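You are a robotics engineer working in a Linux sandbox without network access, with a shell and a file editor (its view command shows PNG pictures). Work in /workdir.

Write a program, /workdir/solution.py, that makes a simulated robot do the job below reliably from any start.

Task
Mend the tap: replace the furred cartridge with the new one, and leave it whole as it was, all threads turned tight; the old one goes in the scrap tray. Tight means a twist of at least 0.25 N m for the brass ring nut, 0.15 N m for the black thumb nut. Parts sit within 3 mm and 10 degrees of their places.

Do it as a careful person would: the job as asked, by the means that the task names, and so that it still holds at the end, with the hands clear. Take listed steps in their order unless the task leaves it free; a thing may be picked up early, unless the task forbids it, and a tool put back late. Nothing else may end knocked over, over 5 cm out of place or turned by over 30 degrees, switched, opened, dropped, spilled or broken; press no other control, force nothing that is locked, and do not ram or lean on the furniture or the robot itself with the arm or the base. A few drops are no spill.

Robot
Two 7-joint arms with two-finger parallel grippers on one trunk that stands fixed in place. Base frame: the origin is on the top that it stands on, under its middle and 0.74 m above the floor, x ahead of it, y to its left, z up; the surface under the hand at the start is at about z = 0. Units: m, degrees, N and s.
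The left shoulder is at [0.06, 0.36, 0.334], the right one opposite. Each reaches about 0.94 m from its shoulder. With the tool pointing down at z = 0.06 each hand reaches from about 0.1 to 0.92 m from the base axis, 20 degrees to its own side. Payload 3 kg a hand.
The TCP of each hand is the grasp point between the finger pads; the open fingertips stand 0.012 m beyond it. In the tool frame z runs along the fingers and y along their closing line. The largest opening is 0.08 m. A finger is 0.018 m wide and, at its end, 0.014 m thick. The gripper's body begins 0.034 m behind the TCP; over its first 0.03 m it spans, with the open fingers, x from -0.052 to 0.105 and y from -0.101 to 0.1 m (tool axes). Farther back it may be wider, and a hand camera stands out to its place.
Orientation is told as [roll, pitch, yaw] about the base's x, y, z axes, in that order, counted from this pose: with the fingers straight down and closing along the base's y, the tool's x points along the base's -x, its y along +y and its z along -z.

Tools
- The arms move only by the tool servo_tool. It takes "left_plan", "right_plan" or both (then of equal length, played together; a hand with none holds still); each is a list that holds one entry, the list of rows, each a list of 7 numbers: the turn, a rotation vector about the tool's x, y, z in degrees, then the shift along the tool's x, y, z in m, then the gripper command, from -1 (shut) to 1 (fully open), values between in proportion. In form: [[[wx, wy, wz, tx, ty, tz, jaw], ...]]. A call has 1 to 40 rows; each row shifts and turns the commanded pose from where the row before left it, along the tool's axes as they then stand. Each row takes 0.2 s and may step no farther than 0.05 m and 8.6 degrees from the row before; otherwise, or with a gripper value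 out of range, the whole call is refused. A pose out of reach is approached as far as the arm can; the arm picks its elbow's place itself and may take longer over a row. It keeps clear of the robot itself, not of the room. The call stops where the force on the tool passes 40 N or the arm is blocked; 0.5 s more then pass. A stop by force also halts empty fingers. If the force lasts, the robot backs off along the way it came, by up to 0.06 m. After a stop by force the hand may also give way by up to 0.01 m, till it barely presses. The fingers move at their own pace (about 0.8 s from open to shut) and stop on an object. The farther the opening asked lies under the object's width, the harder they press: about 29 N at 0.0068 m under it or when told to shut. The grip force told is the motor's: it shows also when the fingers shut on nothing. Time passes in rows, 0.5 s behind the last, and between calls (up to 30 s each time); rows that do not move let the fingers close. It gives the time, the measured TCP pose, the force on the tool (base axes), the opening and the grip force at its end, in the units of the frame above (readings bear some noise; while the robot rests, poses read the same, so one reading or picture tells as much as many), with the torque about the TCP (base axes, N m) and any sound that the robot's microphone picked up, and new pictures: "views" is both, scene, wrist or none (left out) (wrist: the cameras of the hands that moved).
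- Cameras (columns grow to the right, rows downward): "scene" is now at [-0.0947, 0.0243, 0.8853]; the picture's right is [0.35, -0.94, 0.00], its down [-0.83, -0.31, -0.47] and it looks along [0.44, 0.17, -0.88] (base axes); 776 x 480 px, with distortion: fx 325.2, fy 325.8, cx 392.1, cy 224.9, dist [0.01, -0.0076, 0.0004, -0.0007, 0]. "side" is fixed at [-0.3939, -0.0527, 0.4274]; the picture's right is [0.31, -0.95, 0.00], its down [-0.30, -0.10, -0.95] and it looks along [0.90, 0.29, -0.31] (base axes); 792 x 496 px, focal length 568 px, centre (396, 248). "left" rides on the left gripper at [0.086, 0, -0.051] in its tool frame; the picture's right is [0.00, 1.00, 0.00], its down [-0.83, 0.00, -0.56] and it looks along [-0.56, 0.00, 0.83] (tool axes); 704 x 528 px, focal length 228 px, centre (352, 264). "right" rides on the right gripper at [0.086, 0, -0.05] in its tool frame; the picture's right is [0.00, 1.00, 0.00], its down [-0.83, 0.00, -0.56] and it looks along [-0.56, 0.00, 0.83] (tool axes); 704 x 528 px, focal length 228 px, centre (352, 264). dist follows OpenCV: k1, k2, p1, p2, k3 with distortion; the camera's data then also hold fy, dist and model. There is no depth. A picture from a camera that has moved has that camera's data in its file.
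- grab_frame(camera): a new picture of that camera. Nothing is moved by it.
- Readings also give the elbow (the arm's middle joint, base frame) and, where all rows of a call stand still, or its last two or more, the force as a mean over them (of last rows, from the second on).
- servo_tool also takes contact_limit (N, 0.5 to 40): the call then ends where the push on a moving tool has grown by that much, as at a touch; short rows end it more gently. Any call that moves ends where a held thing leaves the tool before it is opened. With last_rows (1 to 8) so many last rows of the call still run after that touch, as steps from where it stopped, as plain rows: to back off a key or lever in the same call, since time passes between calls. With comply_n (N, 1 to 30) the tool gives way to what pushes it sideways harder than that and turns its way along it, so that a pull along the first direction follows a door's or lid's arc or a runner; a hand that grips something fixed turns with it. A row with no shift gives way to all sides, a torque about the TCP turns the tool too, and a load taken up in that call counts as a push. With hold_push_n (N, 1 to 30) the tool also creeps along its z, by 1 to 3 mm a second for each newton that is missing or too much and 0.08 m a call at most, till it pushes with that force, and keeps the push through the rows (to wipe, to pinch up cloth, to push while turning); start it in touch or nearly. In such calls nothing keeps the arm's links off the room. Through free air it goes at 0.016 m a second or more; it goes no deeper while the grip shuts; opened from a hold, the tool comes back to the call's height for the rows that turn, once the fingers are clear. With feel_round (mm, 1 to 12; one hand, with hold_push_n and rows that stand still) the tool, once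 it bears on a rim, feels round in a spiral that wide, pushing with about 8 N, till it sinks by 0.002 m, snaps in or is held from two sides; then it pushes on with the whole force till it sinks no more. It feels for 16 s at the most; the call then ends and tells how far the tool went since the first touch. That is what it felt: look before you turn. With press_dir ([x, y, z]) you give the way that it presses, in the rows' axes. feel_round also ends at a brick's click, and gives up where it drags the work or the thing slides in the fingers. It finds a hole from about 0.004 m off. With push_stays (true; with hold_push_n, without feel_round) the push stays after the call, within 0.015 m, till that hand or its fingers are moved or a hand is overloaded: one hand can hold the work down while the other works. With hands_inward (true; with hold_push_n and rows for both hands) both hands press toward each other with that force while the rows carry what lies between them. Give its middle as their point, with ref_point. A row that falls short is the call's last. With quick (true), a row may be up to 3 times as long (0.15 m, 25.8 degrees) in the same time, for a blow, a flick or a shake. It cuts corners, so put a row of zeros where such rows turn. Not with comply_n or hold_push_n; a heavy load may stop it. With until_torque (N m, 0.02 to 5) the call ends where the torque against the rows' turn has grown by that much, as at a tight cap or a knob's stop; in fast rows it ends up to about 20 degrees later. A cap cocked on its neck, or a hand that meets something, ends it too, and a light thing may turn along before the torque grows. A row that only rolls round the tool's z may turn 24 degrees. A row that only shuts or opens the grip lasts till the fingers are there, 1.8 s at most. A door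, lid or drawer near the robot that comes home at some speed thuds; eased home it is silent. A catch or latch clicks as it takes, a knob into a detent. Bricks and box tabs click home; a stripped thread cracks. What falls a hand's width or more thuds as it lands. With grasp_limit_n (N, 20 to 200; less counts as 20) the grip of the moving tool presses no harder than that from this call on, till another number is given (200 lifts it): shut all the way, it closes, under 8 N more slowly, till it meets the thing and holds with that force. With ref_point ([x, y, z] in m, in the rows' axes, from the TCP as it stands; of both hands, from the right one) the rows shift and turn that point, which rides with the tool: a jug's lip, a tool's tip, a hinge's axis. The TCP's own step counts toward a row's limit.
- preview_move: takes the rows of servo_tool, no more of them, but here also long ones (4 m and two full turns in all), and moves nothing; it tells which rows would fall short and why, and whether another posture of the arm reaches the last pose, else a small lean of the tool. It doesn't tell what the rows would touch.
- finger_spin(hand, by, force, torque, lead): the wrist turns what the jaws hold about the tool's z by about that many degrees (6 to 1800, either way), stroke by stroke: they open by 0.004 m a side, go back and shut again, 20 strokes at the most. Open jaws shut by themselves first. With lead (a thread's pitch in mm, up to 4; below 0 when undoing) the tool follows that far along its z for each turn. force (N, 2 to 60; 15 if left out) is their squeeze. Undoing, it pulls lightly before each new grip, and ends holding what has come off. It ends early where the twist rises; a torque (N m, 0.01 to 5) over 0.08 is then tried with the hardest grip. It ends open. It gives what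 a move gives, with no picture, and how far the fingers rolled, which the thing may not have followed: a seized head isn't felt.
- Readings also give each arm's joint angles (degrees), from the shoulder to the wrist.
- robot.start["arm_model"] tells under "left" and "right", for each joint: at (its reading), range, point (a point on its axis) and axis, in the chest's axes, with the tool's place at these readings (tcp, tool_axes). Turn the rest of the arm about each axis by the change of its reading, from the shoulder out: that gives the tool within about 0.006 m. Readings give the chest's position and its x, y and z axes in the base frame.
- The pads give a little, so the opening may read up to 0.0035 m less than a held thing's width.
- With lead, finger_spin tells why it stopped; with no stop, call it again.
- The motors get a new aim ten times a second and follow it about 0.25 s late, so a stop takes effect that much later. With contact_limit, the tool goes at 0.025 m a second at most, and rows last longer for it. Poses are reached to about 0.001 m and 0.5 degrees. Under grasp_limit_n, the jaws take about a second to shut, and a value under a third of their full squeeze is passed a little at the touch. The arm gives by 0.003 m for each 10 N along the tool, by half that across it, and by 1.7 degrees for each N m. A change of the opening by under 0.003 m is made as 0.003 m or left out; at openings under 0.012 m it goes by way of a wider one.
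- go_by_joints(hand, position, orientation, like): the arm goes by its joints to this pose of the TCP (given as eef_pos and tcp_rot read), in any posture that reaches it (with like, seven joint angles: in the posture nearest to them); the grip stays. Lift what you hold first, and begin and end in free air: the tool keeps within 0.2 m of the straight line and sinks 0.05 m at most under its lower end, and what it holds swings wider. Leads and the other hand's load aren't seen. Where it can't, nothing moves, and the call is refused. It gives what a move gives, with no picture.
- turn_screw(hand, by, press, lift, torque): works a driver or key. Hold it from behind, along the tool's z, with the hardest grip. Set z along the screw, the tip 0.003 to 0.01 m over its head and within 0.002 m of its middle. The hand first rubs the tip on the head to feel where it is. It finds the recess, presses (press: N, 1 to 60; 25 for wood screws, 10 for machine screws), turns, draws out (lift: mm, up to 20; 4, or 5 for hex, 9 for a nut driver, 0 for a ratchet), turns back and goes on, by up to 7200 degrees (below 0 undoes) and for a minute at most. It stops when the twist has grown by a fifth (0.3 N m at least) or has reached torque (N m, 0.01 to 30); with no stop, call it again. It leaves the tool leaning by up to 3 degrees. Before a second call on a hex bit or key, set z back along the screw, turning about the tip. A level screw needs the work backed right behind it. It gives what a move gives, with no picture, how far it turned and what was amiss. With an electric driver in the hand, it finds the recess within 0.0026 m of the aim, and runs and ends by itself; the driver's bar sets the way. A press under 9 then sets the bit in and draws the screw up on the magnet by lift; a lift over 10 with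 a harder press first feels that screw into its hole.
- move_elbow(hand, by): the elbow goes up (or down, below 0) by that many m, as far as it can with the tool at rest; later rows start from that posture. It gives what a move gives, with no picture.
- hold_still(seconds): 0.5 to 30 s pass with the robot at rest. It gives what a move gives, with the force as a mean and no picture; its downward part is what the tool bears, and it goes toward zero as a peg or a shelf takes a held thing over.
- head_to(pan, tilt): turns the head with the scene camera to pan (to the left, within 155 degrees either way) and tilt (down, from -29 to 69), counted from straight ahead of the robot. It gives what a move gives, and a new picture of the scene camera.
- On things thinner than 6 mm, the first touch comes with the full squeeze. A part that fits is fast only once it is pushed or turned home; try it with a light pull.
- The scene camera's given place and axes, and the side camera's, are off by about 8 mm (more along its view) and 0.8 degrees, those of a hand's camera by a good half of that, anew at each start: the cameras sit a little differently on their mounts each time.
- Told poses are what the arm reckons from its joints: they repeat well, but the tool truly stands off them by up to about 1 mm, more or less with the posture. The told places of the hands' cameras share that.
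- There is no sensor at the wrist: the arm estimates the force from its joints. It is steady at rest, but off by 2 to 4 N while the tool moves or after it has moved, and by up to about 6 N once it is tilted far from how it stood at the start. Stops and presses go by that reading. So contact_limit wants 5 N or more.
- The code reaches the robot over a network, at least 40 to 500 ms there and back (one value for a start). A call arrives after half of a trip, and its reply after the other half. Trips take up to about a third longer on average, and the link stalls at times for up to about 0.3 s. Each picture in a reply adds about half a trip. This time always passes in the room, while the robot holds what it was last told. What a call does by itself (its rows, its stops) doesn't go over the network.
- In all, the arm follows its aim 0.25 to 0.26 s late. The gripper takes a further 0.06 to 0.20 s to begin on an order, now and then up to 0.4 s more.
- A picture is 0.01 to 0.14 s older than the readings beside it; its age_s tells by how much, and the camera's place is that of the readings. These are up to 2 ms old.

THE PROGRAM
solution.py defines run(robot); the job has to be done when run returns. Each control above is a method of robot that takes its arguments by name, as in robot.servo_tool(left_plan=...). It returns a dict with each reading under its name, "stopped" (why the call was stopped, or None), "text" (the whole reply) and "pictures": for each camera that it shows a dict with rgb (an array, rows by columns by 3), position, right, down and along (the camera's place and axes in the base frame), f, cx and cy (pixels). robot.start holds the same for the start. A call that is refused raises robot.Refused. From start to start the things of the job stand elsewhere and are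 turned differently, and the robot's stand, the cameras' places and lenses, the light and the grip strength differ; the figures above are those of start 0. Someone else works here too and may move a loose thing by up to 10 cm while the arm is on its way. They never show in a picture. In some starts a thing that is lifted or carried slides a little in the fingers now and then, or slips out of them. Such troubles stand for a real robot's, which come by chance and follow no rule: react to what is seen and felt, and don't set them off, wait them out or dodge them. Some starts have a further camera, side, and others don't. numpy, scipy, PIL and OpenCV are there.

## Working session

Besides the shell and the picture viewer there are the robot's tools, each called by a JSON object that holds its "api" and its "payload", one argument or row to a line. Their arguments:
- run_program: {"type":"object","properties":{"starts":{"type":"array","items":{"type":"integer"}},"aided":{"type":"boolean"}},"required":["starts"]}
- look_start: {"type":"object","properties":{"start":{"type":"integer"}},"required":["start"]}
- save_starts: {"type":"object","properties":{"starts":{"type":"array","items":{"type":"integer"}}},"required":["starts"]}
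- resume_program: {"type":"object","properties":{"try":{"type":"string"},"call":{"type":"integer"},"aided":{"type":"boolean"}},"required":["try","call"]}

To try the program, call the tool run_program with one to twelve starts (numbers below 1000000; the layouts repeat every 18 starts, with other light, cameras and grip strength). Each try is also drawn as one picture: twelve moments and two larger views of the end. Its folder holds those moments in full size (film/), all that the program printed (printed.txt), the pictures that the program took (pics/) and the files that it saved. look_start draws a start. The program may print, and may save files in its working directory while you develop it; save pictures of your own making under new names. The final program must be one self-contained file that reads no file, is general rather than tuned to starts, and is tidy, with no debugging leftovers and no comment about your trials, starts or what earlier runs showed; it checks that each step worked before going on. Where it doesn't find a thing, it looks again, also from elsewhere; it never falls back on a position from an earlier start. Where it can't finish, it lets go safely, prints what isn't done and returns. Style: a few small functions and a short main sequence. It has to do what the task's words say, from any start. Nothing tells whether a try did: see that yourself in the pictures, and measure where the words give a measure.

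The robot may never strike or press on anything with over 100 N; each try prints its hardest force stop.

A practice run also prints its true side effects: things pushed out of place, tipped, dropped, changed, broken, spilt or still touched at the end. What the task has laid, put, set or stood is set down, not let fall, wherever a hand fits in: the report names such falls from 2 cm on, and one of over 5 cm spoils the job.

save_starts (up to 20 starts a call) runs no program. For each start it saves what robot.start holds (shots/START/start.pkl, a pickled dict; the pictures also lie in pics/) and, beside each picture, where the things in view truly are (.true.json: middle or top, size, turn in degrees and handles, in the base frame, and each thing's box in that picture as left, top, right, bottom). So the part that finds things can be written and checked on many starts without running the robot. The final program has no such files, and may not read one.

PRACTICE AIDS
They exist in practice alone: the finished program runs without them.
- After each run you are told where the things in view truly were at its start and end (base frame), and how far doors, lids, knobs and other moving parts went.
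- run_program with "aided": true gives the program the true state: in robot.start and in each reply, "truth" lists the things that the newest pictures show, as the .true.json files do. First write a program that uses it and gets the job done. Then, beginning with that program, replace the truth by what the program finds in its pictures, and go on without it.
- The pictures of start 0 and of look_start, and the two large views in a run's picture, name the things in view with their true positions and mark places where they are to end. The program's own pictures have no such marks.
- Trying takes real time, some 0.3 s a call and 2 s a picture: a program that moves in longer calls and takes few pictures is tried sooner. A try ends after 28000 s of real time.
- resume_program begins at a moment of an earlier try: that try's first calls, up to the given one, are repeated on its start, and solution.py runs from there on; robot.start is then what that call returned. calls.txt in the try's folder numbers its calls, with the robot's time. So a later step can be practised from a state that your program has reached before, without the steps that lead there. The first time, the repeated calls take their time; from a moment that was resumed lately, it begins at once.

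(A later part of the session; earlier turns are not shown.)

```bash
cd /workdir && ls && wc -l src/*.py && cat build.sh && cat src/a_geometry.py src/b_things.py
```

```text
build.sh
dev
old
pics
runs
shots
solution.py
src
start0
  131 src/a_geometry.py
  203 src/b_things.py
  213 src/c_sight.py
  246 src/d_arm.py
  177 src/e_find.py
  342 src/f_job.py
 1312 total
#!/bin/bash
# build.sh [dev files...] : solution.py = sources (+ development hooks)
cd /workdir && cat src/[a-f]_*.py "$@" > solution.py && python3 -c "import ast;ast.parse(open('solution.py').read())" && wc -l solution.py
"""Mend the tap: strip it, swap the cartridge and build it up again."""
from contextlib import suppress
from itertools import chain, product

import cv2
import numpy as np
from numpy.linalg import inv, norm
from scipy.spatial import ConvexHull, KDTree
from scipy.spatial.distance import cdist
from scipy.spatial.transform import Rotation

DOWN = np.diag([-1.0, 1.0, -1.0, 1.0])
TILTS = (0, 15, -15, 30, -30, 45, -45)
YAWS = np.arange(0, 360, 18)


class Retry(Exception):
    """A step went wrong in a way that another go may mend."""


class GiveUp(Exception):
    """The job can't be finished."""


# ---------------------------------------------------------------- geometry

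def twist(shift, turn=(0, 0, 0)):
    result = np.eye(4)
    result[:3, :3] = cv2.Rodrigues(np.asarray(turn, float))[0]
    result[:3, 3] = shift
    return result


def pose(at=(0, 0, 0), yaw=0.0, pitch=0.0, roll=0.0):
    result = twist(at)
    result[:3, :3] = Rotation.from_euler("xyz", [roll, pitch, yaw], degrees=True).as_matrix()
    return result


def turn_of(transform):
    return cv2.Rodrigues(transform[:3, :3])[0].ravel()


def apply(transform, points):
    return points @ transform[:3, :3].T + transform[:3, 3]


def raised(transform, by):
    return twist((0, 0, by)) @ transform


def heading(vector):
    return np.degrees(np.arctan2(vector[1], vector[0]))


def tilt(transform):
    return np.degrees(np.arccos(transform[2, 2].clip(-1, 1)))


def apart(a, b):
    return norm(a[:3, 3] - b[:3, 3])


def turned(a, b):
    return np.degrees(norm(turn_of(inv(a) @ b)))


def between(start, goal, share):
    step = inv(start) @ goal
    return start @ twist(step[:3, 3] * share, turn_of(step) * share)


def bottom(transform, points):
    return apply(transform, points)[:, 2].min()


def grid(middle, radius, step):
    """Points on the table within a circle."""
    ticks = np.arange(-int(radius / step), int(radius / step) + 1) * step
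    points = np.stack(np.meshgrid(ticks, ticks, [0.0]), -1).reshape(-1, 3)
    return points[norm(points, axis=1) <= radius] + [middle[0], middle[1], 0]


def box_distance(points, low, high):
    """How near the points come to a box."""
    return norm(np.maximum(np.maximum(low - points, points - high), 0), axis=1).min(initial=1.0)


class Solid:
    """A convex piece of a thing, with sample points on its edges and faces. It may be open at its top (1) or foot (-1)."""

    def __init__(self, corners_mm, colour="", mouth=0):
        self.corners, self.colour, self.mouth = np.array(corners_mm, float) / 1000, colour, mouth
        hull = ConvexHull(self.corners)
        normals = hull.equations[:, :3]
        spacing = max(0.002, np.ptp(self.corners, axis=0).max() / 50)
        edges, skin = [], []
        for face, (triangle, neighbours) in enumerate(zip(hull.simplices, hull.neighbors)):
            for opposite, other in enumerate(neighbours):
                if other > face and normals[face] @ normals[other] < 0.9999:
                    a, b = self.corners[np.delete(triangle, opposite)]
                    count = max(1, round(norm(b - a) / spacing))
                    along = (b - a) / count * np.sign(np.cross(normals[face], normals[other]) @ (b - a))
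                    edges += [[a + (b - a) * (k + 0.5) / count, along, normals[face], normals[other]]
                              for k in range(count)]
            a, b, c = self.corners[triangle]
            count = int(max(norm(b - a), norm(c - a)) / spacing / 2) + 1
            skin += [a + ((b - a) * i + (c - a) * j) / count for i in range(count + 1) for j in range(count + 1 - i)]
        self.planes = np.unique(hull.equations.round(7), axis=0)
        self.edges, self.skin = np.array(edges), np.array(skin)

    def hides(self, eye, points):
        room = -(self.planes[:, :3] @ eye + self.planes[:, 3]) - 0.0003
        rate = (points - eye) @ self.planes[:, :3].T + 1e-12
        entries, leaves = np.where(rate < 0, room / rate, 0), np.where(rate > 0, room / rate, 1).min(1)
        seen_inside = (self.planes[entries.argmax(1), 2] * self.mouth > 0.99) & (leaves > 0.99)
        return (entries.max(1) < leaves.clip(max=1)) & ~seen_inside


def lathe(profile, colour="", mouth=0):
    angles = np.radians(np.arange(0, 360, 10))
    return Solid([(r * np.cos(a), r * np.sin(a), z) for r, z in profile for a in angles], colour, mouth)


def hole(radius, z):
    """The rim of a hole, as a disc too thin to hide anything."""
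    return lathe([(radius, z - 0.1), (radius, z + 0.1)])


def block(xs, ys, zs, colour=""):
    return Solid([(x, y, z) for x in xs for y in ys for z in zs], colour)


# ------------------------------------------------------------------ things

FINGERTIPS = np.array([(-0.009, 0, 0.012), (0.009, 0, 0.012)])
X, Y, Z = np.eye(3)


class Thing:
    """A rigid thing. Its origin is the middle of its foot; its first solid has its main colour.

    rests: the (pitch, spin) angles that it may lie at; yaws: the headings that look different
    sure: the share of its outline that has to be found in the pictures
    """

    def __init__(self, name, solids, rests=((0, 0),), yaws=range(0, 360, 15), sure=0.42):
        self.name, self.solids, self.sure, self.pieces, self.pose = name, solids, sure, [self], None
        self.edges = np.concatenate([solid.edges for solid in solids])
        self.colours = np.concatenate([[solid.colour] * len(solid.edges) for solid in solids])
        self.corners = np.concatenate([solid.corners for solid in solids])
        self.low, self.high = self.corners.min(0), self.corners.max(0)
        self.size = norm(self.high - self.low)
        skin = np.concatenate([solid.skin for solid in solids])
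        self.points = skin[np.unique(np.round(skin / max(0.005, self.size / 40)), axis=0, return_index=True)[1]]
        self.rests = [self.resting(pose(yaw=yaw, pitch=pitch) @ pose(yaw=spin))
                      for pitch, spin in rests for yaw in (range(0, 360, 15) if pitch % 180 else yaws)]

    def resting(self, where):
        """The pose raised or lowered so that the thing just touches the table."""
        return raised(where, -bottom(where, self.corners))

    def middle(self, where):
        return apply(where, (self.low + self.high) / 2)


class Part(Thing):
    """A part of the tap.

    handles: what the jaws may take, as (middle, closing line or None if round, width); the first is for mounting
    hold: height of the TCP over its foot for mounting; sides: tool headings for that, if it isn't round
    seat: height of its foot on the tap; bears: how far over that its thread or snap begins
    """

    def __init__(self, name, solids, rests, handles, hold, seat, bears=0.0, sides=(), pitch=0.0, torque=0.0, push=18):
        super().__init__(name, solids, rests, range(0, 360, 15) if sides else [0])
        self.handles, self.hold, self.sides, self.width = handles, hold, sides, handles[0][2]
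        self.seat, self.bears, self.pitch, self.torque, self.push = seat, bears, pitch, torque, push

    def square_grips(self):
        """The poses, in its own frame, of a tool that holds it for mounting."""
        return [pose((0, 0, self.hold), side) @ DOWN for side in self.sides or YAWS]

    def grips(self):
        """All tool poses that take it as it lies, each with the width between the pads."""
        for middle, line, width in self.handles:
            if line is None:
                level = abs(self.pose[2, 2]) > 0.96
                yaws = heading(self.pose[:3, 0]) + YAWS if level else heading(self.pose[:3, 2]) + np.array([0, 180])
            else:
                line = self.pose[:3, :3] @ line
                yaws = heading(line) + np.array([90, 270]) if abs(line[2]) < 0.5 else []
            for tool in (pose(apply(self.pose, np.array(middle)), yaw, pitch) @ DOWN for yaw in yaws for pitch in TILTS):
                tool = raised(tool, max(0, bottom(self.pose, self.corners) + 0.002 - bottom(tool, FINGERTIPS)))
                if apply(inv(tool) @ self.pose, self.corners)[:, 2].min() > -0.032:
                    yield tool, width


def cartridge(name, body, stem):
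    solids = [lathe([(17.5, 0), (17.5, 34.6)], body), lathe([(12, 34.6), (12, 46.5)], body),
              block((-2.5, 2.5), (-20.3, -16), (12, 28), "beige"),
              block((-4.5, 4.5), (-4.5, 4.5), (46.5, 66.8), stem), lathe([(2.9, 66.8), (2.9, 77), (1.8, 78.4)], stem)]
    handles = [((0, 0, 0.064), X, 0.009), ((0, 0, 0.064), Y, 0.009), ((0, 0, 0.02), None, 0.035)]
    return Part(name, solids, [(0, 0), (90, 0)], handles, hold=0.063, seat=0.078, sides=(90, 0, 180, 270))


def tap_parts():
    """The parts in the order that they come off, and the new cartridge."""
    disc = [(0, 0), (180, 0), (90, 0)]
    knob = Part("black thumb nut", [lathe([(12.3, 0), (12.3, 14), (8, 16), (2, 17)], "black")], disc,
                [((0, 0, 0.008), None, 0.024)], hold=0.0145, seat=0.150, bears=0.0033, pitch=0.001, torque=0.3)
    lever = Part("mixer lever", [lathe([(19, 0), (19, 17.8), (16, 21)], "chrome"),
                                 block((0, 79.2), (-7.3, 7.3), (9, 15.7), "chrome"),
                                 hole(3.4, 21), block((-4.8, 4.8), (-4.8, 4.8), (-0.1, 0.1))],
                 [(0, 0), (180, 0), (90, 82), (90, -82)],
                 [((0, 0, 0.0105), Y, 0.038), ((0, 0, 0.0105), Z, 0.021), ((0.05, 0, 0.012), Y, 0.0146),
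                  ((0.05, 0, 0.012), Z, 0.007)], hold=0.014, seat=0.129, sides=(180, 0), push=8)
    cover = Part("chrome cover", [lathe([(27.7, 0), (27.7, 23.8), (24, 27.8)], "chrome", -1), hole(12.8, 27.8),
                                  hole(25.5, 0)], disc, [((0, 0, 0.013), None, 0.055)], hold=0.0265, seat=0.098, bears=0.0015)
    ring = Part("brass ring nut", [lathe([(24.2, 0), (24.2, 16.2)], "brass", -1), hole(12.8, 16.6), hole(20.5, 0)], disc,
                [((0, 0, 0.008), None, 0.048)], hold=0.019, seat=0.102, bears=0.005, pitch=0.0015, torque=0.45)
    return [knob, lever, cover, ring, cartridge("furred cartridge", "beige", ""), cartridge("new cartridge", "blue", "brass")]


def gripper(gap):
    """What of the gripper its camera sees, in the tool's frame."""
    outlines = [(0.7, 10.4), (15, 10.4), (0.7, -4.6), (15, -4.6)], [(9, -4.6), (20, -4.6), (12, -40), (28, -40)]
    return [Solid([(x, side * (500 * gap + y), z) for x in (-10, 10) for y, z in outline])
            for outline in outlines for side in (1, -1)] + [block((-26, 26), (-101, 101), (-100, -36))]


def robot_bodies(shoulders):
    mast = Thing("mast", [block((-100, 85), (-45, 45), (0, 130)),
                          Solid([(x - 0.17 * z, y, z) for x in (-15, 45) for y in (-25, 25) for z in (100, 700)])])
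    mast.pose = pose()
    bases = [Thing("base", [lathe([(85, 0), (65, 300)])]) for _ in shoulders]
    for base, shoulder in zip(bases, shoulders):
        base.pose = pose((*shoulder[:2], 0))
    return [mast] + bases


class Scene:
    """What stands where. A thing has no pose while it is held or lost."""

    def __init__(self, shoulders):
        screws = [Solid(hole(4, 18.8).corners * 1000 + (x, y, 0)) for x in (-48, 48) for y in (-38, 38)]
        self.tap = Thing("tap", [block((-60, 60), (-50, 50), (0, 18), "wood"), lathe([(27.7, 18), (27.7, 98)]),
                                 block((0, 140), (-12.7, 12.7), (50, 62.5), "chrome"),
                                 lathe([(19.5, 98), (19.5, 109)])] + screws)
        rim = [(x * (50 + 10 * np.cos(a)), y * (40 + 10 * np.sin(a)), z) for a in np.radians([0, 22, 45, 68, 90])
               for x in (1, -1) for y in (1, -1) for z in (0, 29)]
        self.tray = Thing("scrap tray", [Solid(rim, "yellow", 1)], yaws=range(0, 180, 15))
        self.tray.points = self.tray.points[(abs(self.tray.points[:, :2]) > (0.054, 0.044)).any(1)]
        self.leaflet = Thing("leaflet", [Solid([(x, y, z) for x in (-210, 210) for y, z in ((-96, 0), (38, 265), (96, 0))],
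                                               "white")], yaws=range(0, 360, 10), sure=0.25)
        self.parts = self.knob, self.lever, self.cover, self.ring, self.old, self.new = tap_parts()
        slope = Solid([(x - 0.5 * z, y, 450 + z) for x in (0, 0.1) for y in (-900, 900) for z in (0, 650)])
        self.wall = Thing("wall", [block((0, 0.1), (-900, 900), (0, 450)), slope], yaws=[0])
        self.things = [self.tap, self.tray, self.leaflet, self.wall] + self.parts + robot_bodies(shoulders)
        self.table, self.sides = None, np.array([(0, 0, -1.0)])

    def map_table(self, points, bare):
        """Note the places with bare table around them, the table's sides, and the sloping wall behind the leaflet."""
        room = KDTree(points[~bare]).query(points)[0]
        self.table = points[room > 0.06]
        self.sides = ConvexHull(cv2.boxPoints(cv2.minAreaRect(np.float32(points[room > 0.025, :2])))).equations
        back = self.sides[np.argmax(self.sides @ (*self.leaflet.pose[:2, 3], 1))]
        self.wall.pose = pose(yaw=heading(back)) @ twist(-back[2] * X)

    def from_edge(self, places):
        return -(places[:, :2] @ self.sides[:, :2].T + self.sides[:, 2]).max(1)

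    def seat(self, part):
        return raised(self.tap.pose, part.seat)

    def place_tap(self, where, parts):
        self.tap.pose = where
        for part in parts:
            part.pose = self.seat(part)

    def on_tap(self, where):
        return norm(where[:2, 3] - self.tap.pose[:2, 3]) < 0.015 and where[2, 3] > 0.06 and tilt(where) < 45

    def in_tray(self, part):
        return (abs(apply(inv(self.tray.pose) @ part.pose, part.corners)[:, :2]) < self.tray.high[:2]).all()

    def stack(self):
        return [part for part in self.parts if part.pose is not None and self.on_tap(part.pose)]

    def whole_tap(self, parts):
        """The tap with these parts on their seats, as one thing."""
        whole = Thing("tap", self.tap.solids + [Solid((solid.corners + (0, 0, part.seat)) * 1000, solid.colour)
                                                for part in parts for solid in part.solids])
        whole.pieces = [self.tap] + parts
        return whole

    def obstacles(self, *without):
        return np.concatenate([apply(thing.pose, thing.points) for thing in self.things
                               if thing.pose is not None and thing not in without])

    def floor(self, places):
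        """The height of what a part would lie on: the table, the tap's plate or the tray."""
        return sum(height * (abs(apply(inv(thing.pose), places)[..., :2]) < (0.06, 0.05)).all(-1)
                   for thing, height in ((self.tap, 0.018), (self.tray, 0.004)) if thing.pose is not None)

    def places(self, thing, middle, radius, step):
        """Where a thing may stand near a point; a part may also be caught on the tap's stem."""
        places = grid(middle, radius, step)
        places = places[self.from_edge(places) > -0.02]
        if thing in self.parts:
            places[:, 2] = self.floor(places)
            if norm(middle[:2] - self.tap.pose[:2, 3]) < radius + 0.02:
                return np.r_[places, self.tap.pose[:3, 3] + np.outer(np.arange(thing.seat, 0.165, step), Z)]
        return places

    def settled(self, part, where):
        """A measured pose, set level if it is nearly so, and set down on what it is near."""
        if abs(where[2, 2]) > 0.99:
            where = pose(where[:3, 3], heading(where[:3, 0]), roll=180 * (where[2, 2] < 0))
        foot, floor = bottom(where, part.corners), self.floor(part.middle(where))
        return where if foot > floor + 0.01 else raised(part.resting(where), floor * (foot > floor - 0.009))

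    def tidied(self, thing, where):
        """A measured pose as it is worked with: round parts all face one way, and parts on the tap count as level."""
        if thing not in self.parts:
            return where
        where = self.settled(thing, where)
        if self.on_tap(where):
            x, y, z = apply(where, thing.hold * Z)
            centred = norm(self.tap.pose[:2, 3] - (x, y)) < 0.003
            where = pose((*(self.tap.pose[:2, 3] if centred else (x, y)), z - thing.hold), heading(where[:3, 0]))
        if not thing.sides and abs(where[2, 2]) > 0.99:
            return pose(where[:3, 3], heading(self.tap.pose[:3, 0]), roll=tilt(where))
        return where
```

```bash
cd /workdir && cat src/c_sight.py src/d_arm.py
```

```text
# ------------------------------------------------------------------- sight

# Middle and spread of log(red / green), log(blue / green) and log(green), counted from the table's.
COLOURS = {"table": ((-0.03, 0.01, 0.0), (0.16, 0.1, 0.7)), "wood": ((-0.27, -0.14, 0.35), (0.13, 0.11, 0.6)),
           "yellow": ((-0.32, -0.7, 0.6), (0.2, 0.35, 0.7)), "blue": ((-0.8, 0.48, -0.1), (0.4, 0.28, 1.2)),
           "white": ((-0.47, 0.07, 0.95), (0.17, 0.14, 0.6)), "black": ((-0.47, 0.09, -0.5), (0.22, 0.17, 0.8)),
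           "chrome": ((-0.47, 0.07, 0.6), (0.2, 0.17, 1.0)), "brass": ((-0.15, -0.6, 0.2), (0.35, 0.28, 1.3)),
           "beige": ((-0.38, -0.06, 0.6), (0.17, 0.14, 0.9))}
# Leeways: how far a fit may shift (m) and turn (rad) a pose.
FLAT = (0.008, 0.008, 0, 0, 0, 0.2)
FREE = (0.006, 0.006, 0.004, 0.1, 0.1, 0.2)
ON_STEM = (0.0005, 0.0005, 0.005, 0.03, 0.03, 0.1)
IN_HAND = (0.004, 0.0002, 0.004, 0.01, 0.04, 0.05)
FIXED = (0,) * 6


def sample(image, pixels):
    """The image's values at pixels given as rows by columns by 2."""
    return cv2.remap(image, pixels.astype(np.float32), None, cv2.INTER_LINEAR)


class View:
    """A picture and its camera. The things may hide one another, and so may the screens: (owner, solids, pose)."""

    def __init__(self, picture, things, mount=np.eye(4), screens=()):
        self.told = np.eye(4)
        self.told[:3] = np.transpose([picture[key] for key in ("right", "down", "along", "position")])
        self.pose, self.things, self.screens, self.maps = self.told @ mount, things, list(screens), {}
        self.focal = np.array([picture["f"], picture.get("fy", picture["f"])])
        self.centre = np.array([picture["cx"], picture["cy"]]) - 0.5
        self.shades = cv2.GaussianBlur(np.log(picture["rgb"].astype(np.float32) + 12), (0, 0), 0.7)
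        tones = self.shades @ np.float32([[1, 0, 0], [-1, -1, 1], [0, 1, 0]])
        red = tones[::4, ::4][tones[::4, ::4, :2].sum(2) > 0.22]
        self.tones = tones - np.median(np.r_[red, [(0.55, -0.19, 4.3)] * 200], axis=0).astype(np.float32)

    def project(self, points):
        local = apply(inv(self.pose), points)
        return local[..., :2] / np.maximum(local[..., 2:], 0.001) * self.focal + self.centre

    def sees(self, points, pieces=()):
        pixels = self.project(points)
        seen = ((pixels > 5) & (pixels < np.array(self.shades.shape[1::-1]) - 6)).all(1)
        for owner, solids, where in self.screens + [(thing, thing.solids, thing.pose) for thing in self.things]:
            if owner not in pieces and where is not None:
                eye, local = apply(inv(where), self.pose[:3, 3]), apply(inv(where), points)
                for solid in solids:
                    seen[seen] = ~solid.hides(eye, local[seen])
        return seen

    def shows(self, colour, points, blur):
        """How much the picture has that colour at each point."""
        like = self.likeness(colour, blur)[..., 0]
        pixels = self.project(points).round().astype(int).clip(0, np.array(like.shape[::-1]) - 1)
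        return like[pixels[:, 1], pixels[:, 0]]

    def likeness(self, colour, blur):
        """How much each pixel has that colour, and the slopes of that along columns and rows."""
        blur = 2 ** (round(2 * np.log2(max(blur, 1))) / 2)
        if (colour, blur) not in self.maps:
            middle, spread = np.float32(COLOURS[colour])
            like = cv2.GaussianBlur(np.exp(-(((self.tones - middle) / spread) ** 2).sum(2)), (0, 0), blur)
            self.maps[colour, blur] = np.dstack([like] + [slope * 2.5 * blur for slope in np.gradient(like)[::-1]])
        return self.maps[colour, blur]

    def pixels_per_metre(self, point):
        return self.focal[0] / norm(point - self.pose[:3, 3])

    def outline(self, thing, where):
        """The edges that show: their places, their runs, their colours and the side that the colour is on."""
        eye = apply(inv(where), self.pose[:3, 3])
        places, runs, normals = thing.edges[:, 0], thing.edges[:, 1], thing.edges[:, 2:]
        facing = np.einsum("efk,ek->ef", normals, eye - places) > 0
        crease = np.einsum("ek,ek->e", normals[:, 0], normals[:, 1]) < 0.85
        shown = (facing[:, 0] != facing[:, 1]) | (facing[:, 0] & crease)
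        for solid in thing.solids:
            shown[shown] = ~solid.hides(eye, places[shown])
        shown[shown] = self.sees(apply(where, places[shown]), thing.pieces)
        # Chrome shows its own colour only on faces that mirror the ceiling.
        coloured = facing & ((thing.colours != "chrome")[:, None] | (normals @ where[2, :3] > 0.5))
        side = (coloured[:, 0] * 1.0 - coloured[:, 1]) * (thing.colours != "")
        return apply(where, places[shown]), runs[shown] @ where[:3, :3].T, thing.colours[shown], side[shown]

    def crossing(self, outline):
        """An outline's pixels, the way across it at each, and the length that each stands for."""
        pixels = self.project(outline[0])
        along = self.project(outline[0] + outline[1]) - pixels
        length = norm(along, axis=1) + 1e-9
        return pixels, along[:, ::-1] * [1, -1] / length[:, None], length

    def colour_steps(self, outline, pixels, across, blur):
        """How far each outline point's colour drops across it, at a row of pixels for each point."""
        steps, colours, side = np.zeros(pixels.shape[:2]), outline[2], outline[3]
        for colour in np.unique(colours[side != 0]):
            some = colours == colour
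            slopes = sample(self.likeness(colour, blur), pixels[some])[..., 1:]
            steps[some] = np.einsum("esk,ek->es", slopes, across[some] * side[some, None])
        return steps

    def match(self, outline, pixels, across, reach):
        """The offset from each point to an edge across it, and its weight. Far edges are told by colour."""
        offsets = np.arange(-reach - 1, reach + 1.1, 0.5)
        lines = pixels[:, None] + offsets[:, None] * across[:, None]
        if reach > 3:
            slope = 0.4 * self.colour_steps(outline, lines[:, 1:-1], across, reach / 6).clip(0)
        else:
            shades = sum(sample(self.shades, lines + k * across[:, None, ::-1] * [1, -1]) for k in (-1, 0, 1)) / 3
            slope = norm(shades[:, 2:] - shades[:, :-2], axis=2)
        before, here, after, offsets = slope[:, :-2], slope[:, 1:-1], slope[:, 2:], offsets[2:-2]
        merit = ((here >= before) & (here > after)) * np.minimum(here, 0.25) * np.exp(-(offsets / reach) ** 2)
        best = np.arange(len(pixels)), merit.argmax(1)
        nudge = (before - after)[best] / np.minimum((before - 2 * here + after)[best], -1e-6)
        return offsets[best[1]] + 0.25 * nudge.clip(-1, 1), (merit[best] > 0) * (here[best] / 0.12 - 0.2).clip(0, 1)


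def fit(thing, start, views, leeway, mount_leeway=FIXED, axes=np.eye(4), reaches=(12, 8, 5, 3, 2, 2)):
    """Shift and turn a pose, within the leeway along the axes, till the outline lies on the pictures' edges.

    With mount_leeway the views' cameras are corrected too.
    """
    spread, change = np.r_[leeway, mount_leeway] + 1e-9, np.zeros(12)
    cameras, frame = [view.pose for view in views], twist(start[:3, 3] - axes[:3, 3]) @ axes
    where = start
    for reach in reaches:
        rows = [np.zeros((0, 14))]
        for view in views:
            outline = view.outline(thing, where)
            if len(outline[0]):
                pixels, across, length = view.crossing(outline)
                offset, weight = view.match(outline, pixels, across, reach)
                local = apply(inv(view.pose), outline[0])
                pull = np.c_[across, -(across * local[:, :2]).sum(1) / local[:, 2]] * view.focal[0] / local[:, 2:]
                framed = pull @ view.pose[:3, :3].T @ frame[:3, :3]
                arms = apply(inv(frame), outline[0]) - change[:3]
                rows.append(np.c_[framed, np.cross(arms, framed), -pull, -np.cross(local, pull),
                                  offset, weight * length.clip(max=3) / 3])
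        rows = np.concatenate(rows)
        rates, offset, weight, step = rows[:, :12] * spread, rows[:, 12], rows[:, 13], np.zeros(12)
        for _ in range(5):
            trust = weight / (1 + ((offset - rates @ step) * 4 / reach) ** 2) * 0.4
            step = np.linalg.solve((rates.T * trust) @ rates + np.eye(12), (rates.T * trust) @ offset - change / spread)
        change += step * spread
        where = frame @ twist(change[:3], change[3:6]) @ inv(frame) @ start
        for view, camera in zip(views, cameras):
            view.pose = camera @ twist(change[6:9], change[9:])
    return where


def evidence(thing, where, views):
    """How much speaks for a pose, in pixels of outline, and which share of the outline is found."""
    found = total = 0.0
    for view in views:
        outline = view.outline(thing, where)
        if len(outline[0]):
            pixels, across, length = view.crossing(outline)
            offset, weight = view.match(outline, pixels, across, 2)
            steps = view.colour_steps(outline, pixels[:, None], across, 1.4)[:, 0]
            found += (weight * np.exp(-offset ** 2) + 1.3 * steps) @ length
            total += (1 + abs(outline[3])) @ length
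    return found - 0.3 * total, found / (total + 10)


def best_shift(thing, where, views, shifts, step):
    """The pose, shifted so that the thing's colours agree best with the pictures, after its score."""
    score = np.zeros(len(shifts))
    for view in views:
        outline, scale = view.outline(thing, where), view.pixels_per_metre(where[:3, 3])
        outline = [column[outline[3] != 0][::2] for column in outline]
        _, across, length = view.crossing(outline)
        pixels = view.project(outline[0][:, None] + shifts)
        score += length @ (view.colour_steps(outline, pixels, across, 0.7 * step * scale) - 0.15) / scale
    return score.max(), twist(shifts[score.argmax()]) @ where


def guesses(thing, views, places, step, rests):
    """Poses at which the thing's colours show, if it rests on one of the places; the best come first."""
    middles = places + (0, 0, min(thing.high[2] / 2, thing.size / 4))
    seen, coloured = np.zeros(len(places), bool), np.zeros(len(places), int)
    for view in views:
        sees = view.sees(middles, thing.pieces)
        seen |= sees
        coloured += sees * np.digitize(view.shows(thing.solids[0].colour, middles, 1), (0.15, 0.3, 0.6))
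    spots, places = KDTree(places.repeat(coloured, axis=0)), places[seen]
    hints, found = spots.query_ball_point(places, 0.3 * thing.size, return_length=True), []
    for _ in range(5):
        if hints.any():
            lead = places[hints.argmax()]
            near = norm(places - lead, axis=1) < 0.55 * thing.size
            found += [best_shift(thing, twist(lead) @ rest, views, places[near] - lead, step) for rest in rests]
            hints[near] = 0
    return [where for _, where in sorted(found, key=lambda guess: -guess[0])]


def likeliest(thing, starts, views, leeway, **options):
    """The best of the poses fitted from these starts, and the share of its outline that is found."""
    fits = [fit(thing, start, views, leeway, reaches=reaches, **options)
            for start in starts for reaches in ((3, 2, 2), (8, 5, 3, 2, 2))]
    scores = [evidence(thing, where, views) for where in fits]
    return max(((score, where, share) for where, (score, share) in zip(fits, scores)),
               key=lambda result: result[0], default=(0, None, 0))[1:]


def measure(thing, expected, views, leeway, axes=np.eye(4)):
    """Like likeliest, for a thing within about twice the leeway of where it is expected."""
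    ticks = [np.arange(-round(2000 * room), round(2000 * room) + 1) * 0.001 for room in leeway[:3]]
    shifts = np.stack(np.meshgrid(*ticks), -1).reshape(-1, 3) @ axes[:3, :3].T
    return likeliest(thing, [expected, best_shift(thing, expected, views, shifts, 0.001)[1]], views, leeway, axes=axes)


def distinct(poses, distance):
    """The poses that are not near an earlier one."""
    return [where for k, where in enumerate(poses) if all(apart(where, other) > distance for other in poses[:k])]


# --------------------------------------------------------------------- arm

# Boxes in the tool's frame: the gripper's body, the camera's bar, and a finger counted from its pad.
BODY = np.array([[(-0.03, -0.103, -0.11), (0.03, 0.103, -0.034)], [(-0.053, -0.03, -0.1), (0.106, 0.03, -0.042)]])
FINGER = np.array([[(-0.01, 0, -0.005), (0.01, 0.015, 0.012)], [(-0.011, 0, -0.034), (0.011, 0.027, -0.005)]])
BODY_CORNERS = np.array([(x, y, z) for box in BODY for x in box[:, 0] for y in box[:, 1] for z in box[:, 2]])


def lean(tool):
    return tilt(tool @ DOWN)


def hover(tool):
    """Where the straight, slow approach to a pose begins."""
    return tool @ twist((0, 0, -np.clip(0.2 - tool[2, 3], 0.035, 0.09) - lean(tool) / 1500))


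def stages(way, bend, roll):
    """Joint angles along a way, so close that no joint bends and the tool doesn't roll by more between them."""
    return [way[0]] + [joints for a, b in zip(way, way[1:]) for joints in
                       np.linspace(a, b, int((abs(b - a) / ([bend] * 6 + [roll])).max()) + 2)[1:]]


def opening(width):
    return min(width + 0.022, 0.08)


class Arm:
    """One arm: its readings, its kinematics and its moves.

    grasp is the load's pose in the tool's frame; mount corrects the told pose of the hand's camera.
    """

    def __init__(self, robot, hand):
        self.robot, self.hand, self.reply = robot, hand, robot.start
        self.model = {key: np.array(value) for key, value in robot.start["arm_model"][hand].items()}
        self.chest, self.home = np.eye(4), np.eye(4)
        self.chest[:3] = np.c_[np.transpose(robot.start["chest axes"]), robot.start["chest position"]]
        self.home[:3] = np.c_[self.model["tool_axes"].T, self.model["tcp"]]
        self.shoulder, self.side = apply(self.chest, self.model["point"][0]), self.model["axis"][0, 2]
        self.jaw, self.mount, self.calibrated = 1.0, np.eye(4), False
        self.load = self.grasp = self.held_gap = None
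        self.bearing = heading(self.pose[:3, 3] - self.shoulder)
        self.choose_parking([0.4], np.zeros((1, 3)))

    def choose_parking(self, heights, points):
        """Where the arm waits: drawn in, near the bearing that it began at, and as high as there is room."""
        for z, turn in product(heights, (0, 8, -8, 16, -16, 24, -24)):
            goal = pose((*self.shoulder[:2], z), self.bearing + turn) @ pose(0.34 * X) @ DOWN
            if (joints := self.solve(goal)) is not None and self.clearance(joints, points, 0.08) > 0.025:
                self.parking, self.points_at_rest = goal, self.points(joints)
                return

    def read(self, name):
        return np.array(self.reply[f"{self.hand}_{name}"])

    @property
    def pose(self):
        return pose(self.read("eef_pos"), *self.read("tcp_rot")[::-1]) @ DOWN

    @property
    def gap(self):
        return float(self.read("finger_gap"))

    @property
    def parked(self):
        return apart(self.pose, self.parking) < 0.02

    @property
    def slipped(self):
        return self.load and ("left the tool" in (self.reply["stopped"] or "") or abs(self.gap - self.held_gap) > 0.004)

    def forward(self, joints):
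        """The tool's pose, and each joint's place and axis."""
        link, places, axes = self.chest, [], []
        for point, axis, angle in zip(self.model["point"], self.model["axis"], np.radians(joints - self.model["at"])):
            places.append(apply(link, point))
            axes.append(link[:3, :3] @ axis)
            step = twist(point, axis * angle)
            step[:3, 3] -= step[:3, :3] @ point
            link = link @ step
        return link @ self.home, np.array(places), np.array(axes)

    def refine(self, joints, goal):
        """Joint angles for a pose, found from a guess with the third joint left as it is, or None."""
        for _ in range(20):
            tool, places, axes = self.forward(joints)
            error = np.r_[goal[:3, 3] - tool[:3, 3], turn_of(goal @ inv(tool))]
            if norm(error) < 2e-4:
                return joints
            jacobian = np.c_[np.cross(axes, tool[:3, 3] - places), axes].T * [1, 1, 0, 1, 1, 1, 1]
            step = jacobian.T @ np.linalg.solve(jacobian @ jacobian.T + 1e-4 * np.eye(6), error)
            joints = joints + np.degrees(step) / max(1, abs(step).max() / 0.4)
        return None

    def room(self, joints):
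        return np.minimum(joints - self.model["range"][:, 0], self.model["range"][:, 1] - joints)

    def solve(self, goal):
        """Joint angles for a pose, with the elbow straight up and clear of the limits, or None."""
        bearing = heading(goal[:3, 3] - 0.2 * goal[:3, 2] - self.shoulder)
        roll = bearing - heading(goal[:3, 1]) + 90
        joints = self.refine(np.array([self.side * bearing, 0, 0, 140, 0, 40, self.side * roll]), goal)
        if joints is None:
            return None
        middle = self.model["range"].mean(1)
        joints = (joints - middle + 180) % 360 + middle - 180
        return joints if (self.room(joints) > [20, 10, 0, 0.5, 15, 12, 10]).all() and joints[3] > 35 else None

    def wrist(self, joints):
        """The tool's pose, and the middles of balls of 0.07 m that cover the wrist, the forearm and the elbow."""
        tool, places, _ = self.forward(joints)
        return tool, np.array([tool[:3, 3] - 0.155 * tool[:3, 2], tool[:3, 3] - 0.23 * tool[:3, 2],
                               *np.linspace(places[5], places[3], 4)])

    def points(self, joints):
        """Points that stand for this hand, wrist and shoulder, for the other arm to keep clear of."""
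        tool, balls = self.wrist(joints)
        boxes = [*BODY] + [(box + Y * self.gap / 2) * (1, side, 1) for box in FINGER for side in (1, -1)]
        hand = np.concatenate([np.stack(np.meshgrid(*np.linspace(*box, 6).T), -1).reshape(-1, 3) for box in boxes])
        spokes = Rotation.create_group("I").apply(X)
        return np.r_[apply(tool, hand), (balls[:, None] + 0.07 * spokes).reshape(-1, 3), self.shoulder + 0.135 * spokes]

    def clearance(self, joints, points, gap):
        """How near the hand, the wrist and the load come to the points, and all but fingers and load to the table."""
        tool, balls = self.wrist(joints)
        distances = cdist(np.r_[balls, [tool[:3, 3]]], points)
        local = apply(inv(tool), points[distances[-1] < 0.19])
        folded = np.c_[local[:, 0], abs(local[:, 1]) - gap / 2, local[:, 2]]
        gaps = [box_distance(folded, *box) for box in FINGER] + [box_distance(local, *box) for box in BODY]
        if self.load:
            gaps.append(box_distance(apply(inv(self.grasp), local), self.load.low, self.load.high))
        return min(*gaps, distances[:-1].min() - 0.07, bottom(tool, BODY_CORNERS), balls[:, 2].min() - 0.07)

    def cost(self, goal, points, gap, margin):
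        """How awkward it is to come down to a pose; infinite if it is out of reach or too near the points."""
        low = self.solve(goal)
        if low is None or self.clearance(low, points, gap) < margin or (high := self.solve(hover(goal))) is None:
            return np.inf
        if min(self.clearance(joints, points, gap) for joints in np.linspace(low, high, 4)[1:]) < margin:
            return np.inf
        strain = 1 - np.minimum(self.room(low), self.room(high)) / [30, 20, 1, 8, 30, 20, 60]
        return strain.clip(0).sum() + abs(high[6] - self.read("joint angles")[6]) / 400

    def call(self, tool, **options):
        """Use a tool of the robot; tell why it stopped, if it did."""
        try:
            self.reply = getattr(self.robot, tool)(**options)
        except self.robot.Refused as refusal:
            raise Retry(f"a move was refused ({refusal})")
        if self.slipped:
            raise Retry(f"the {self.load.name} slipped")
        return self.reply["stopped"] or ""

    def follow(self, path, **options):
        """Run through the poses, one a row."""
        steps = [inv(a) @ b for a, b in zip([self.pose] + path, path)]
        rows = [[*np.degrees(turn_of(step)).tolist(), *step[:3, 3].tolist(), self.jaw] for step in steps]
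        for first in range(0, len(rows), 40):
            plan = {f"{self.hand}_plan": [rows[first:first + 40]]}
            if stopped := self.call("servo_tool", views="none", **plan, **options):
                return stopped
        return ""

    def move(self, goal, step=0.012, **options):
        start = self.pose
        rows = int(max(apart(start, goal) / step, turned(start, goal) / 6)) + 1
        return self.follow([between(start, goal, (k + 1) / rows) for k in range(rows)], **options)

    def settle(self, goal, within=0.0005):
        """Go straight to a pose, in a few goes if need be."""
        for _ in range(4):
            if apart(self.pose, goal) < within and turned(self.pose, goal) < 1200 * within:
                return
            if stopped := self.move(goal):
                raise Retry(f"the {self.hand} hand was stopped ({stopped})")
        if apart(self.pose, goal) > 0.004:
            raise Retry(f"the {self.hand} hand fell short")

    def creep(self, goal, force=7):
        """Go slowly toward a pose till something is touched; tell how far short it ended."""
        for _ in range(2):
            self.move(goal, step=0.005, contact_limit=force)
            if apart(self.pose, goal) < 0.005:
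                break
        return apart(self.pose, goal)

    def jaws(self, gap):
        self.jaw = float(np.clip(gap / 0.04 - 1, -1, 1))
        self.follow([self.pose])

    def close_on(self, goal, width):
        """From over a pose, come down to it and shut the jaws on something of that width."""
        if self.creep(goal) > 0.004:
            raise Retry("the fingers met something on the way down")
        self.settle(goal)
        self.jaws(0)
        if abs(self.gap - width) > 0.004:
            raise Retry("the jaws did not get what they were to take")

    def hold(self, part, grasp):
        self.load, self.grasp, self.held_gap, self.jaw, part.pose = part, grasp, self.gap, -1.0, None

    def withdraw(self):
        self.jaws(opening(self.gap))
        self.move(hover(self.pose))

    def let_go(self):
        self.load.pose, self.load = self.pose @ self.grasp, None
        self.withdraw()

    def in_free_air(self, joints, points):
        tool = self.forward(joints)[0]
        lowest = bottom(tool @ self.grasp, self.load.corners) if self.load else tool[2, 3]
        return lowest > 0.05 and self.clearance(joints, points, self.gap) > 0.02

    def route(self, goal, points):
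        """The lowest and straightest clear way to over a pose, as joint angles to pass, or None."""
        for detour, height in product((0, -0.07, 0.07, -0.14, 0.14), np.arange(0.1, 0.5, 0.025)):
            first, last = [raised(end, max(0, height - end[2, 3])) for end in (self.pose, goal)]
            way = [self.refine(self.read("joint angles"), first), self.solve(last)]
            if detour and all(joints is not None for joints in way):
                halfway = self.forward(np.mean(way, axis=0))[0]
                outward = pose(yaw=heading(halfway[:3, 3] - self.shoulder))[:3, 0]
                way.insert(1, self.solve(twist(detour * outward) @ halfway))
            if all(joints is not None for joints in way) and all(self.in_free_air(joints, points) for joints in stages(way, 4, 10)):
                return way
        return None

    def travel(self, goal, points):
        """Rise, go across by the joints in short stages, and come down to a pose."""
        if apart(self.pose, goal) < 0.015 and turned(self.pose, goal) < 16:
            return self.settle(goal, 0.0015)
        if (way := self.route(goal, points)) is None:
            raise Retry("there is no free way for the hand")
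        if (rise := self.forward(way[0])[0][2, 3] - self.pose[2, 3]) > 0.005:
            self.move(raised(self.pose, rise))
        for angles in stages(way, 60, 360)[1:]:
            tool = self.forward(angles)[0]
            orientation = Rotation.from_matrix((tool @ DOWN)[:3, :3]).as_euler("xyz", degrees=True)
            if stopped := self.call("go_by_joints", hand=self.hand, position=tool[:3, 3].tolist(),
                                    orientation=orientation.tolist(), like=angles.tolist()):
                raise Retry(f"the {self.hand} hand was stopped ({stopped})")
        self.settle(goal, 0.0015)
```

```bash
cd /workdir && cat src/e_find.py
```

```text
# ----------------------------------------------------------------- finding

HIGH = 0.34   # a hand at this height is over everything on the table


class Lookout:
    """Moves the hands about the table, one at a time, and finds things with their cameras."""

    def __init__(self, robot):
        self.robot, self.arms = robot, [Arm(robot, hand) for hand in ("left", "right")]
        self.scene = Scene([arm.shoulder for arm in self.arms])
        self.arm = self.worker = None

    def other(self, arm):
        return self.arms[arm is self.arms[0]]

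    def obstacles(self, arm, *without):
        """What an arm has to keep clear of while the other is parked."""
        return np.r_[self.scene.obstacles(*without), self.other(arm).points_at_rest]

    def in_the_way(self):
        """What the working arm has to keep clear of now."""
        other = self.other(self.arm)
        return np.r_[self.scene.obstacles(), other.points(other.read("joint angles"))]

    def go(self, goal):
        self.arm.travel(goal, self.in_the_way())

    def use(self, arm):
        """Park the other arm, and work with this one from now on."""
        self.arm = self.other(arm)
        if not self.arm.parked:
            self.go(self.arm.parking)
        self.arm = arm
        if not arm.calibrated:
            self.calibrate()

    def look(self):
        arm = self.arm
        screens = [(arm, gripper(arm.gap), arm.pose)]
        if arm.load:
            screens.append((arm.load, arm.load.solids, arm.pose @ arm.grasp))
        picture = self.robot.grab_frame(camera=arm.hand)["pictures"][arm.hand]
        return View(picture, self.scene.things, arm.mount, screens)

    def look_around(self, at, height):
        """Views of a point from three sides, from as near over it and as near that height as the arm can."""
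        arm, views, points = self.arm, [], self.in_the_way()
        stations = np.concatenate([grid(at, 0.24, 0.04) + z * Z for z in height + np.arange(-0.12, 0.2, 0.04) if z > 0.11])
        stations = stations[norm((stations - (*at[:2], height)) * (1, 1, 0.5), axis=1).argsort()]
        for roll in (-80, 45, 170)[::1 if arm.read("joint angles")[6] > -45 else -1]:
            for goal in (pose(station, heading(station - arm.shoulder) + arm.side * roll) @ DOWN for station in stations):
                joints = arm.solve(goal)
                if joints is not None and arm.in_free_air(joints, points) and arm.route(goal, points):
                    self.go(goal)
                    views.append(self.look())
                    break
        return views

    def recognise(self, thing, views, middle, radius):
        """The likeliest pose of a thing near a point, if it is sure enough, or None."""
        step = thing.size / 20
        found = guesses(thing, views, self.scene.places(thing, middle, radius, step), step, thing.rests)
        starts = [where for way in (0, 1, 2) for where in [where for where in found if round(tilt(where) / 90) == way][:6]]
        if thing in self.scene.parts:
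            starts += [self.scene.settled(thing, fit(thing, start, views, FREE)) for start in starts]
        where, share = likeliest(thing, starts, views, FLAT)
        return self.scene.tidied(thing, where) if share > thing.sure else None

    def head_views(self):
        yield [View(self.robot.start["pictures"]["scene"], self.scene.things)]
        yield [View(self.robot.start["pictures"][arm.hand], self.scene.things) for arm in self.arms]
        for pan in (35, 0, -35):
            yield [View(self.robot.head_to(pan=pan, tilt=60)["pictures"]["scene"], self.scene.things)]

    def survey(self):
        """Find the tap, choose the arm that works on it, and find all else on the table."""
        scene = self.scene
        whole = scene.whole_tap(scene.parts[:3])
        found = (self.recognise(whole, views, np.array([0.4, 0]), 0.65) for views in self.head_views())
        where = next((where for where in found if where is not None), None)
        if where is None:
            raise GiveUp("the tap is not to be seen")
        scene.place_tap(where, scene.parts[:5])
        self.worker = min(self.arms, key=lambda arm: norm(where[:3, 3] - arm.shoulder))
        self.use(self.worker)
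        for arm in self.arms:
            arm.choose_parking((0.62, 0.56, 0.5), scene.obstacles())
        self.use(self.worker)
        self.find_missing(where[:3, 3])

    def find_missing(self, near):
        for thing in [self.scene.tray] + self.scene.parts:
            if thing.pose is None:
                self.search(thing, near)

    def find_leaflet(self, views, near):
        for views in chain([views], self.head_views()):
            self.scene.leaflet.pose = self.recognise(self.scene.leaflet, views, near, 0.6)
            if self.scene.leaflet.pose is not None:
                return
        raise GiveUp("the leaflet, which the hands must keep clear of, is not to be seen")

    def calibrate(self):
        """Correct the camera's told place by the tap, seen from all sides. The worker also maps the table."""
        arm, scene = self.arm, self.scene
        stack, at = scene.stack(), scene.tap.pose[:3, 3]
        whole, views = scene.whole_tap(stack), []
        for height in (HIGH, 0.21):
            views += self.look_around(at, height)
            if scene.leaflet.pose is None:
                self.find_leaflet(views, at)
        step = whole.size / 40
        starts = guesses(whole, views, grid(at, 0.05, step), step, [pose(yaw=heading(scene.tap.pose[:3, 0]))])
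        where = fit(whole, (starts + [scene.tap.pose])[0], views, FLAT, (0.003, 0.003, 0.005) + (0.005,) * 3,
                    reaches=(20, 16, 12, 8, 6, 4, 3, 2, 2))
        if evidence(whole, where, views)[1] < whole.sure:
            raise Retry("the tap is not seen well enough")
        arm.mount, arm.calibrated = inv(views[0].told) @ views[0].pose, True
        if arm is self.worker:
            scene.place_tap(where, stack)
            points = grid(at, 0.8, 0.02)
            scene.map_table(points, np.any([view.sees(points) & (view.shows("table", points, 2) > 0.3) for view in views], 0))

    def confirm(self, thing):
        """Take one picture; if the thing is about where it should be, set its pose right."""
        leeway = ON_STEM if self.scene.on_tap(thing.pose) else FLAT
        where, share = measure(thing, thing.pose, [self.look()], leeway)
        thing.pose = self.scene.tidied(thing, where) if share > thing.sure else None
        return thing.pose is not None

    def inspect(self, thing, at):
        """Look closely at a place; tell whether the thing lies there, in whatever way."""
        thing.pose = None
        views = self.look_around(at, at[2] + max(0.12, thing.high[2] + 0.07))
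        thing.pose = self.recognise(thing, views, at, 0.02 + thing.size / 2)
        return thing.pose is not None

    def search(self, thing, near):
        """Look for a thing from high up, first around a point and then from other places."""
        step, thing.pose = thing.size / 12, None
        others = [spot for spot in grid(near, 0.6, 0.2) if cdist([spot], self.scene.table).min() < 0.05]
        for station in [near] + sorted(others, key=lambda spot: norm(spot - near))[1:]:
            if not self.arm.load:
                self.use(self.worker if norm(station - self.worker.shoulder) < 0.85 else self.other(self.worker))
            views = self.look_around(station, HIGH)
            starts = guesses(thing, views, self.scene.places(thing, station, 0.4, step), step, thing.rests)
            leads = [fit(thing, start, views, FLAT, reaches=(5, 3, 2, 2)) for start in distinct(starts, thing.size / 8)[:20]]
            for lead in distinct(sorted(leads, key=lambda lead: -evidence(thing, lead, views)[0]), thing.size / 2)[:3]:
                if self.inspect(thing, lead[:3, 3]):
                    return
        raise GiveUp(f"the {thing.name} is not to be found")

    def find(self, thing, near):
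        if not self.inspect(thing, near):
            self.search(thing, near)

    def check_on(self, thing):
        """Make sure where a thing is that should be under the hand; tell whether it was there."""
        expected = thing.pose
        if not self.confirm(thing):
            self.find(thing, expected[:3, 3])
        return apart(thing.pose, expected) < 0.01 and turned(thing.pose, expected) < 15

    def check_grasp(self):
        """Look whether the load has slid in the fingers, and note how it sits then. One picture tells little along its view."""
        arm, view = self.arm, self.look()
        expected = arm.pose @ arm.grasp
        where, share = measure(arm.load, expected, [view], IN_HAND, axes=arm.pose)
        ray = expected[:3, 3] - view.pose[:3, 3]
        if tilt(inv(expected) @ where) > 4:
            arm.grasp = inv(arm.pose) @ where
            raise Retry(f"the {arm.load.name} turned in the fingers")
        if norm(np.cross(where[:3, 3] - expected[:3, 3], ray / norm(ray))) > 0.0018:
            arm.grasp = inv(arm.pose) @ twist((where - expected)[:3, 3]) @ expected
```

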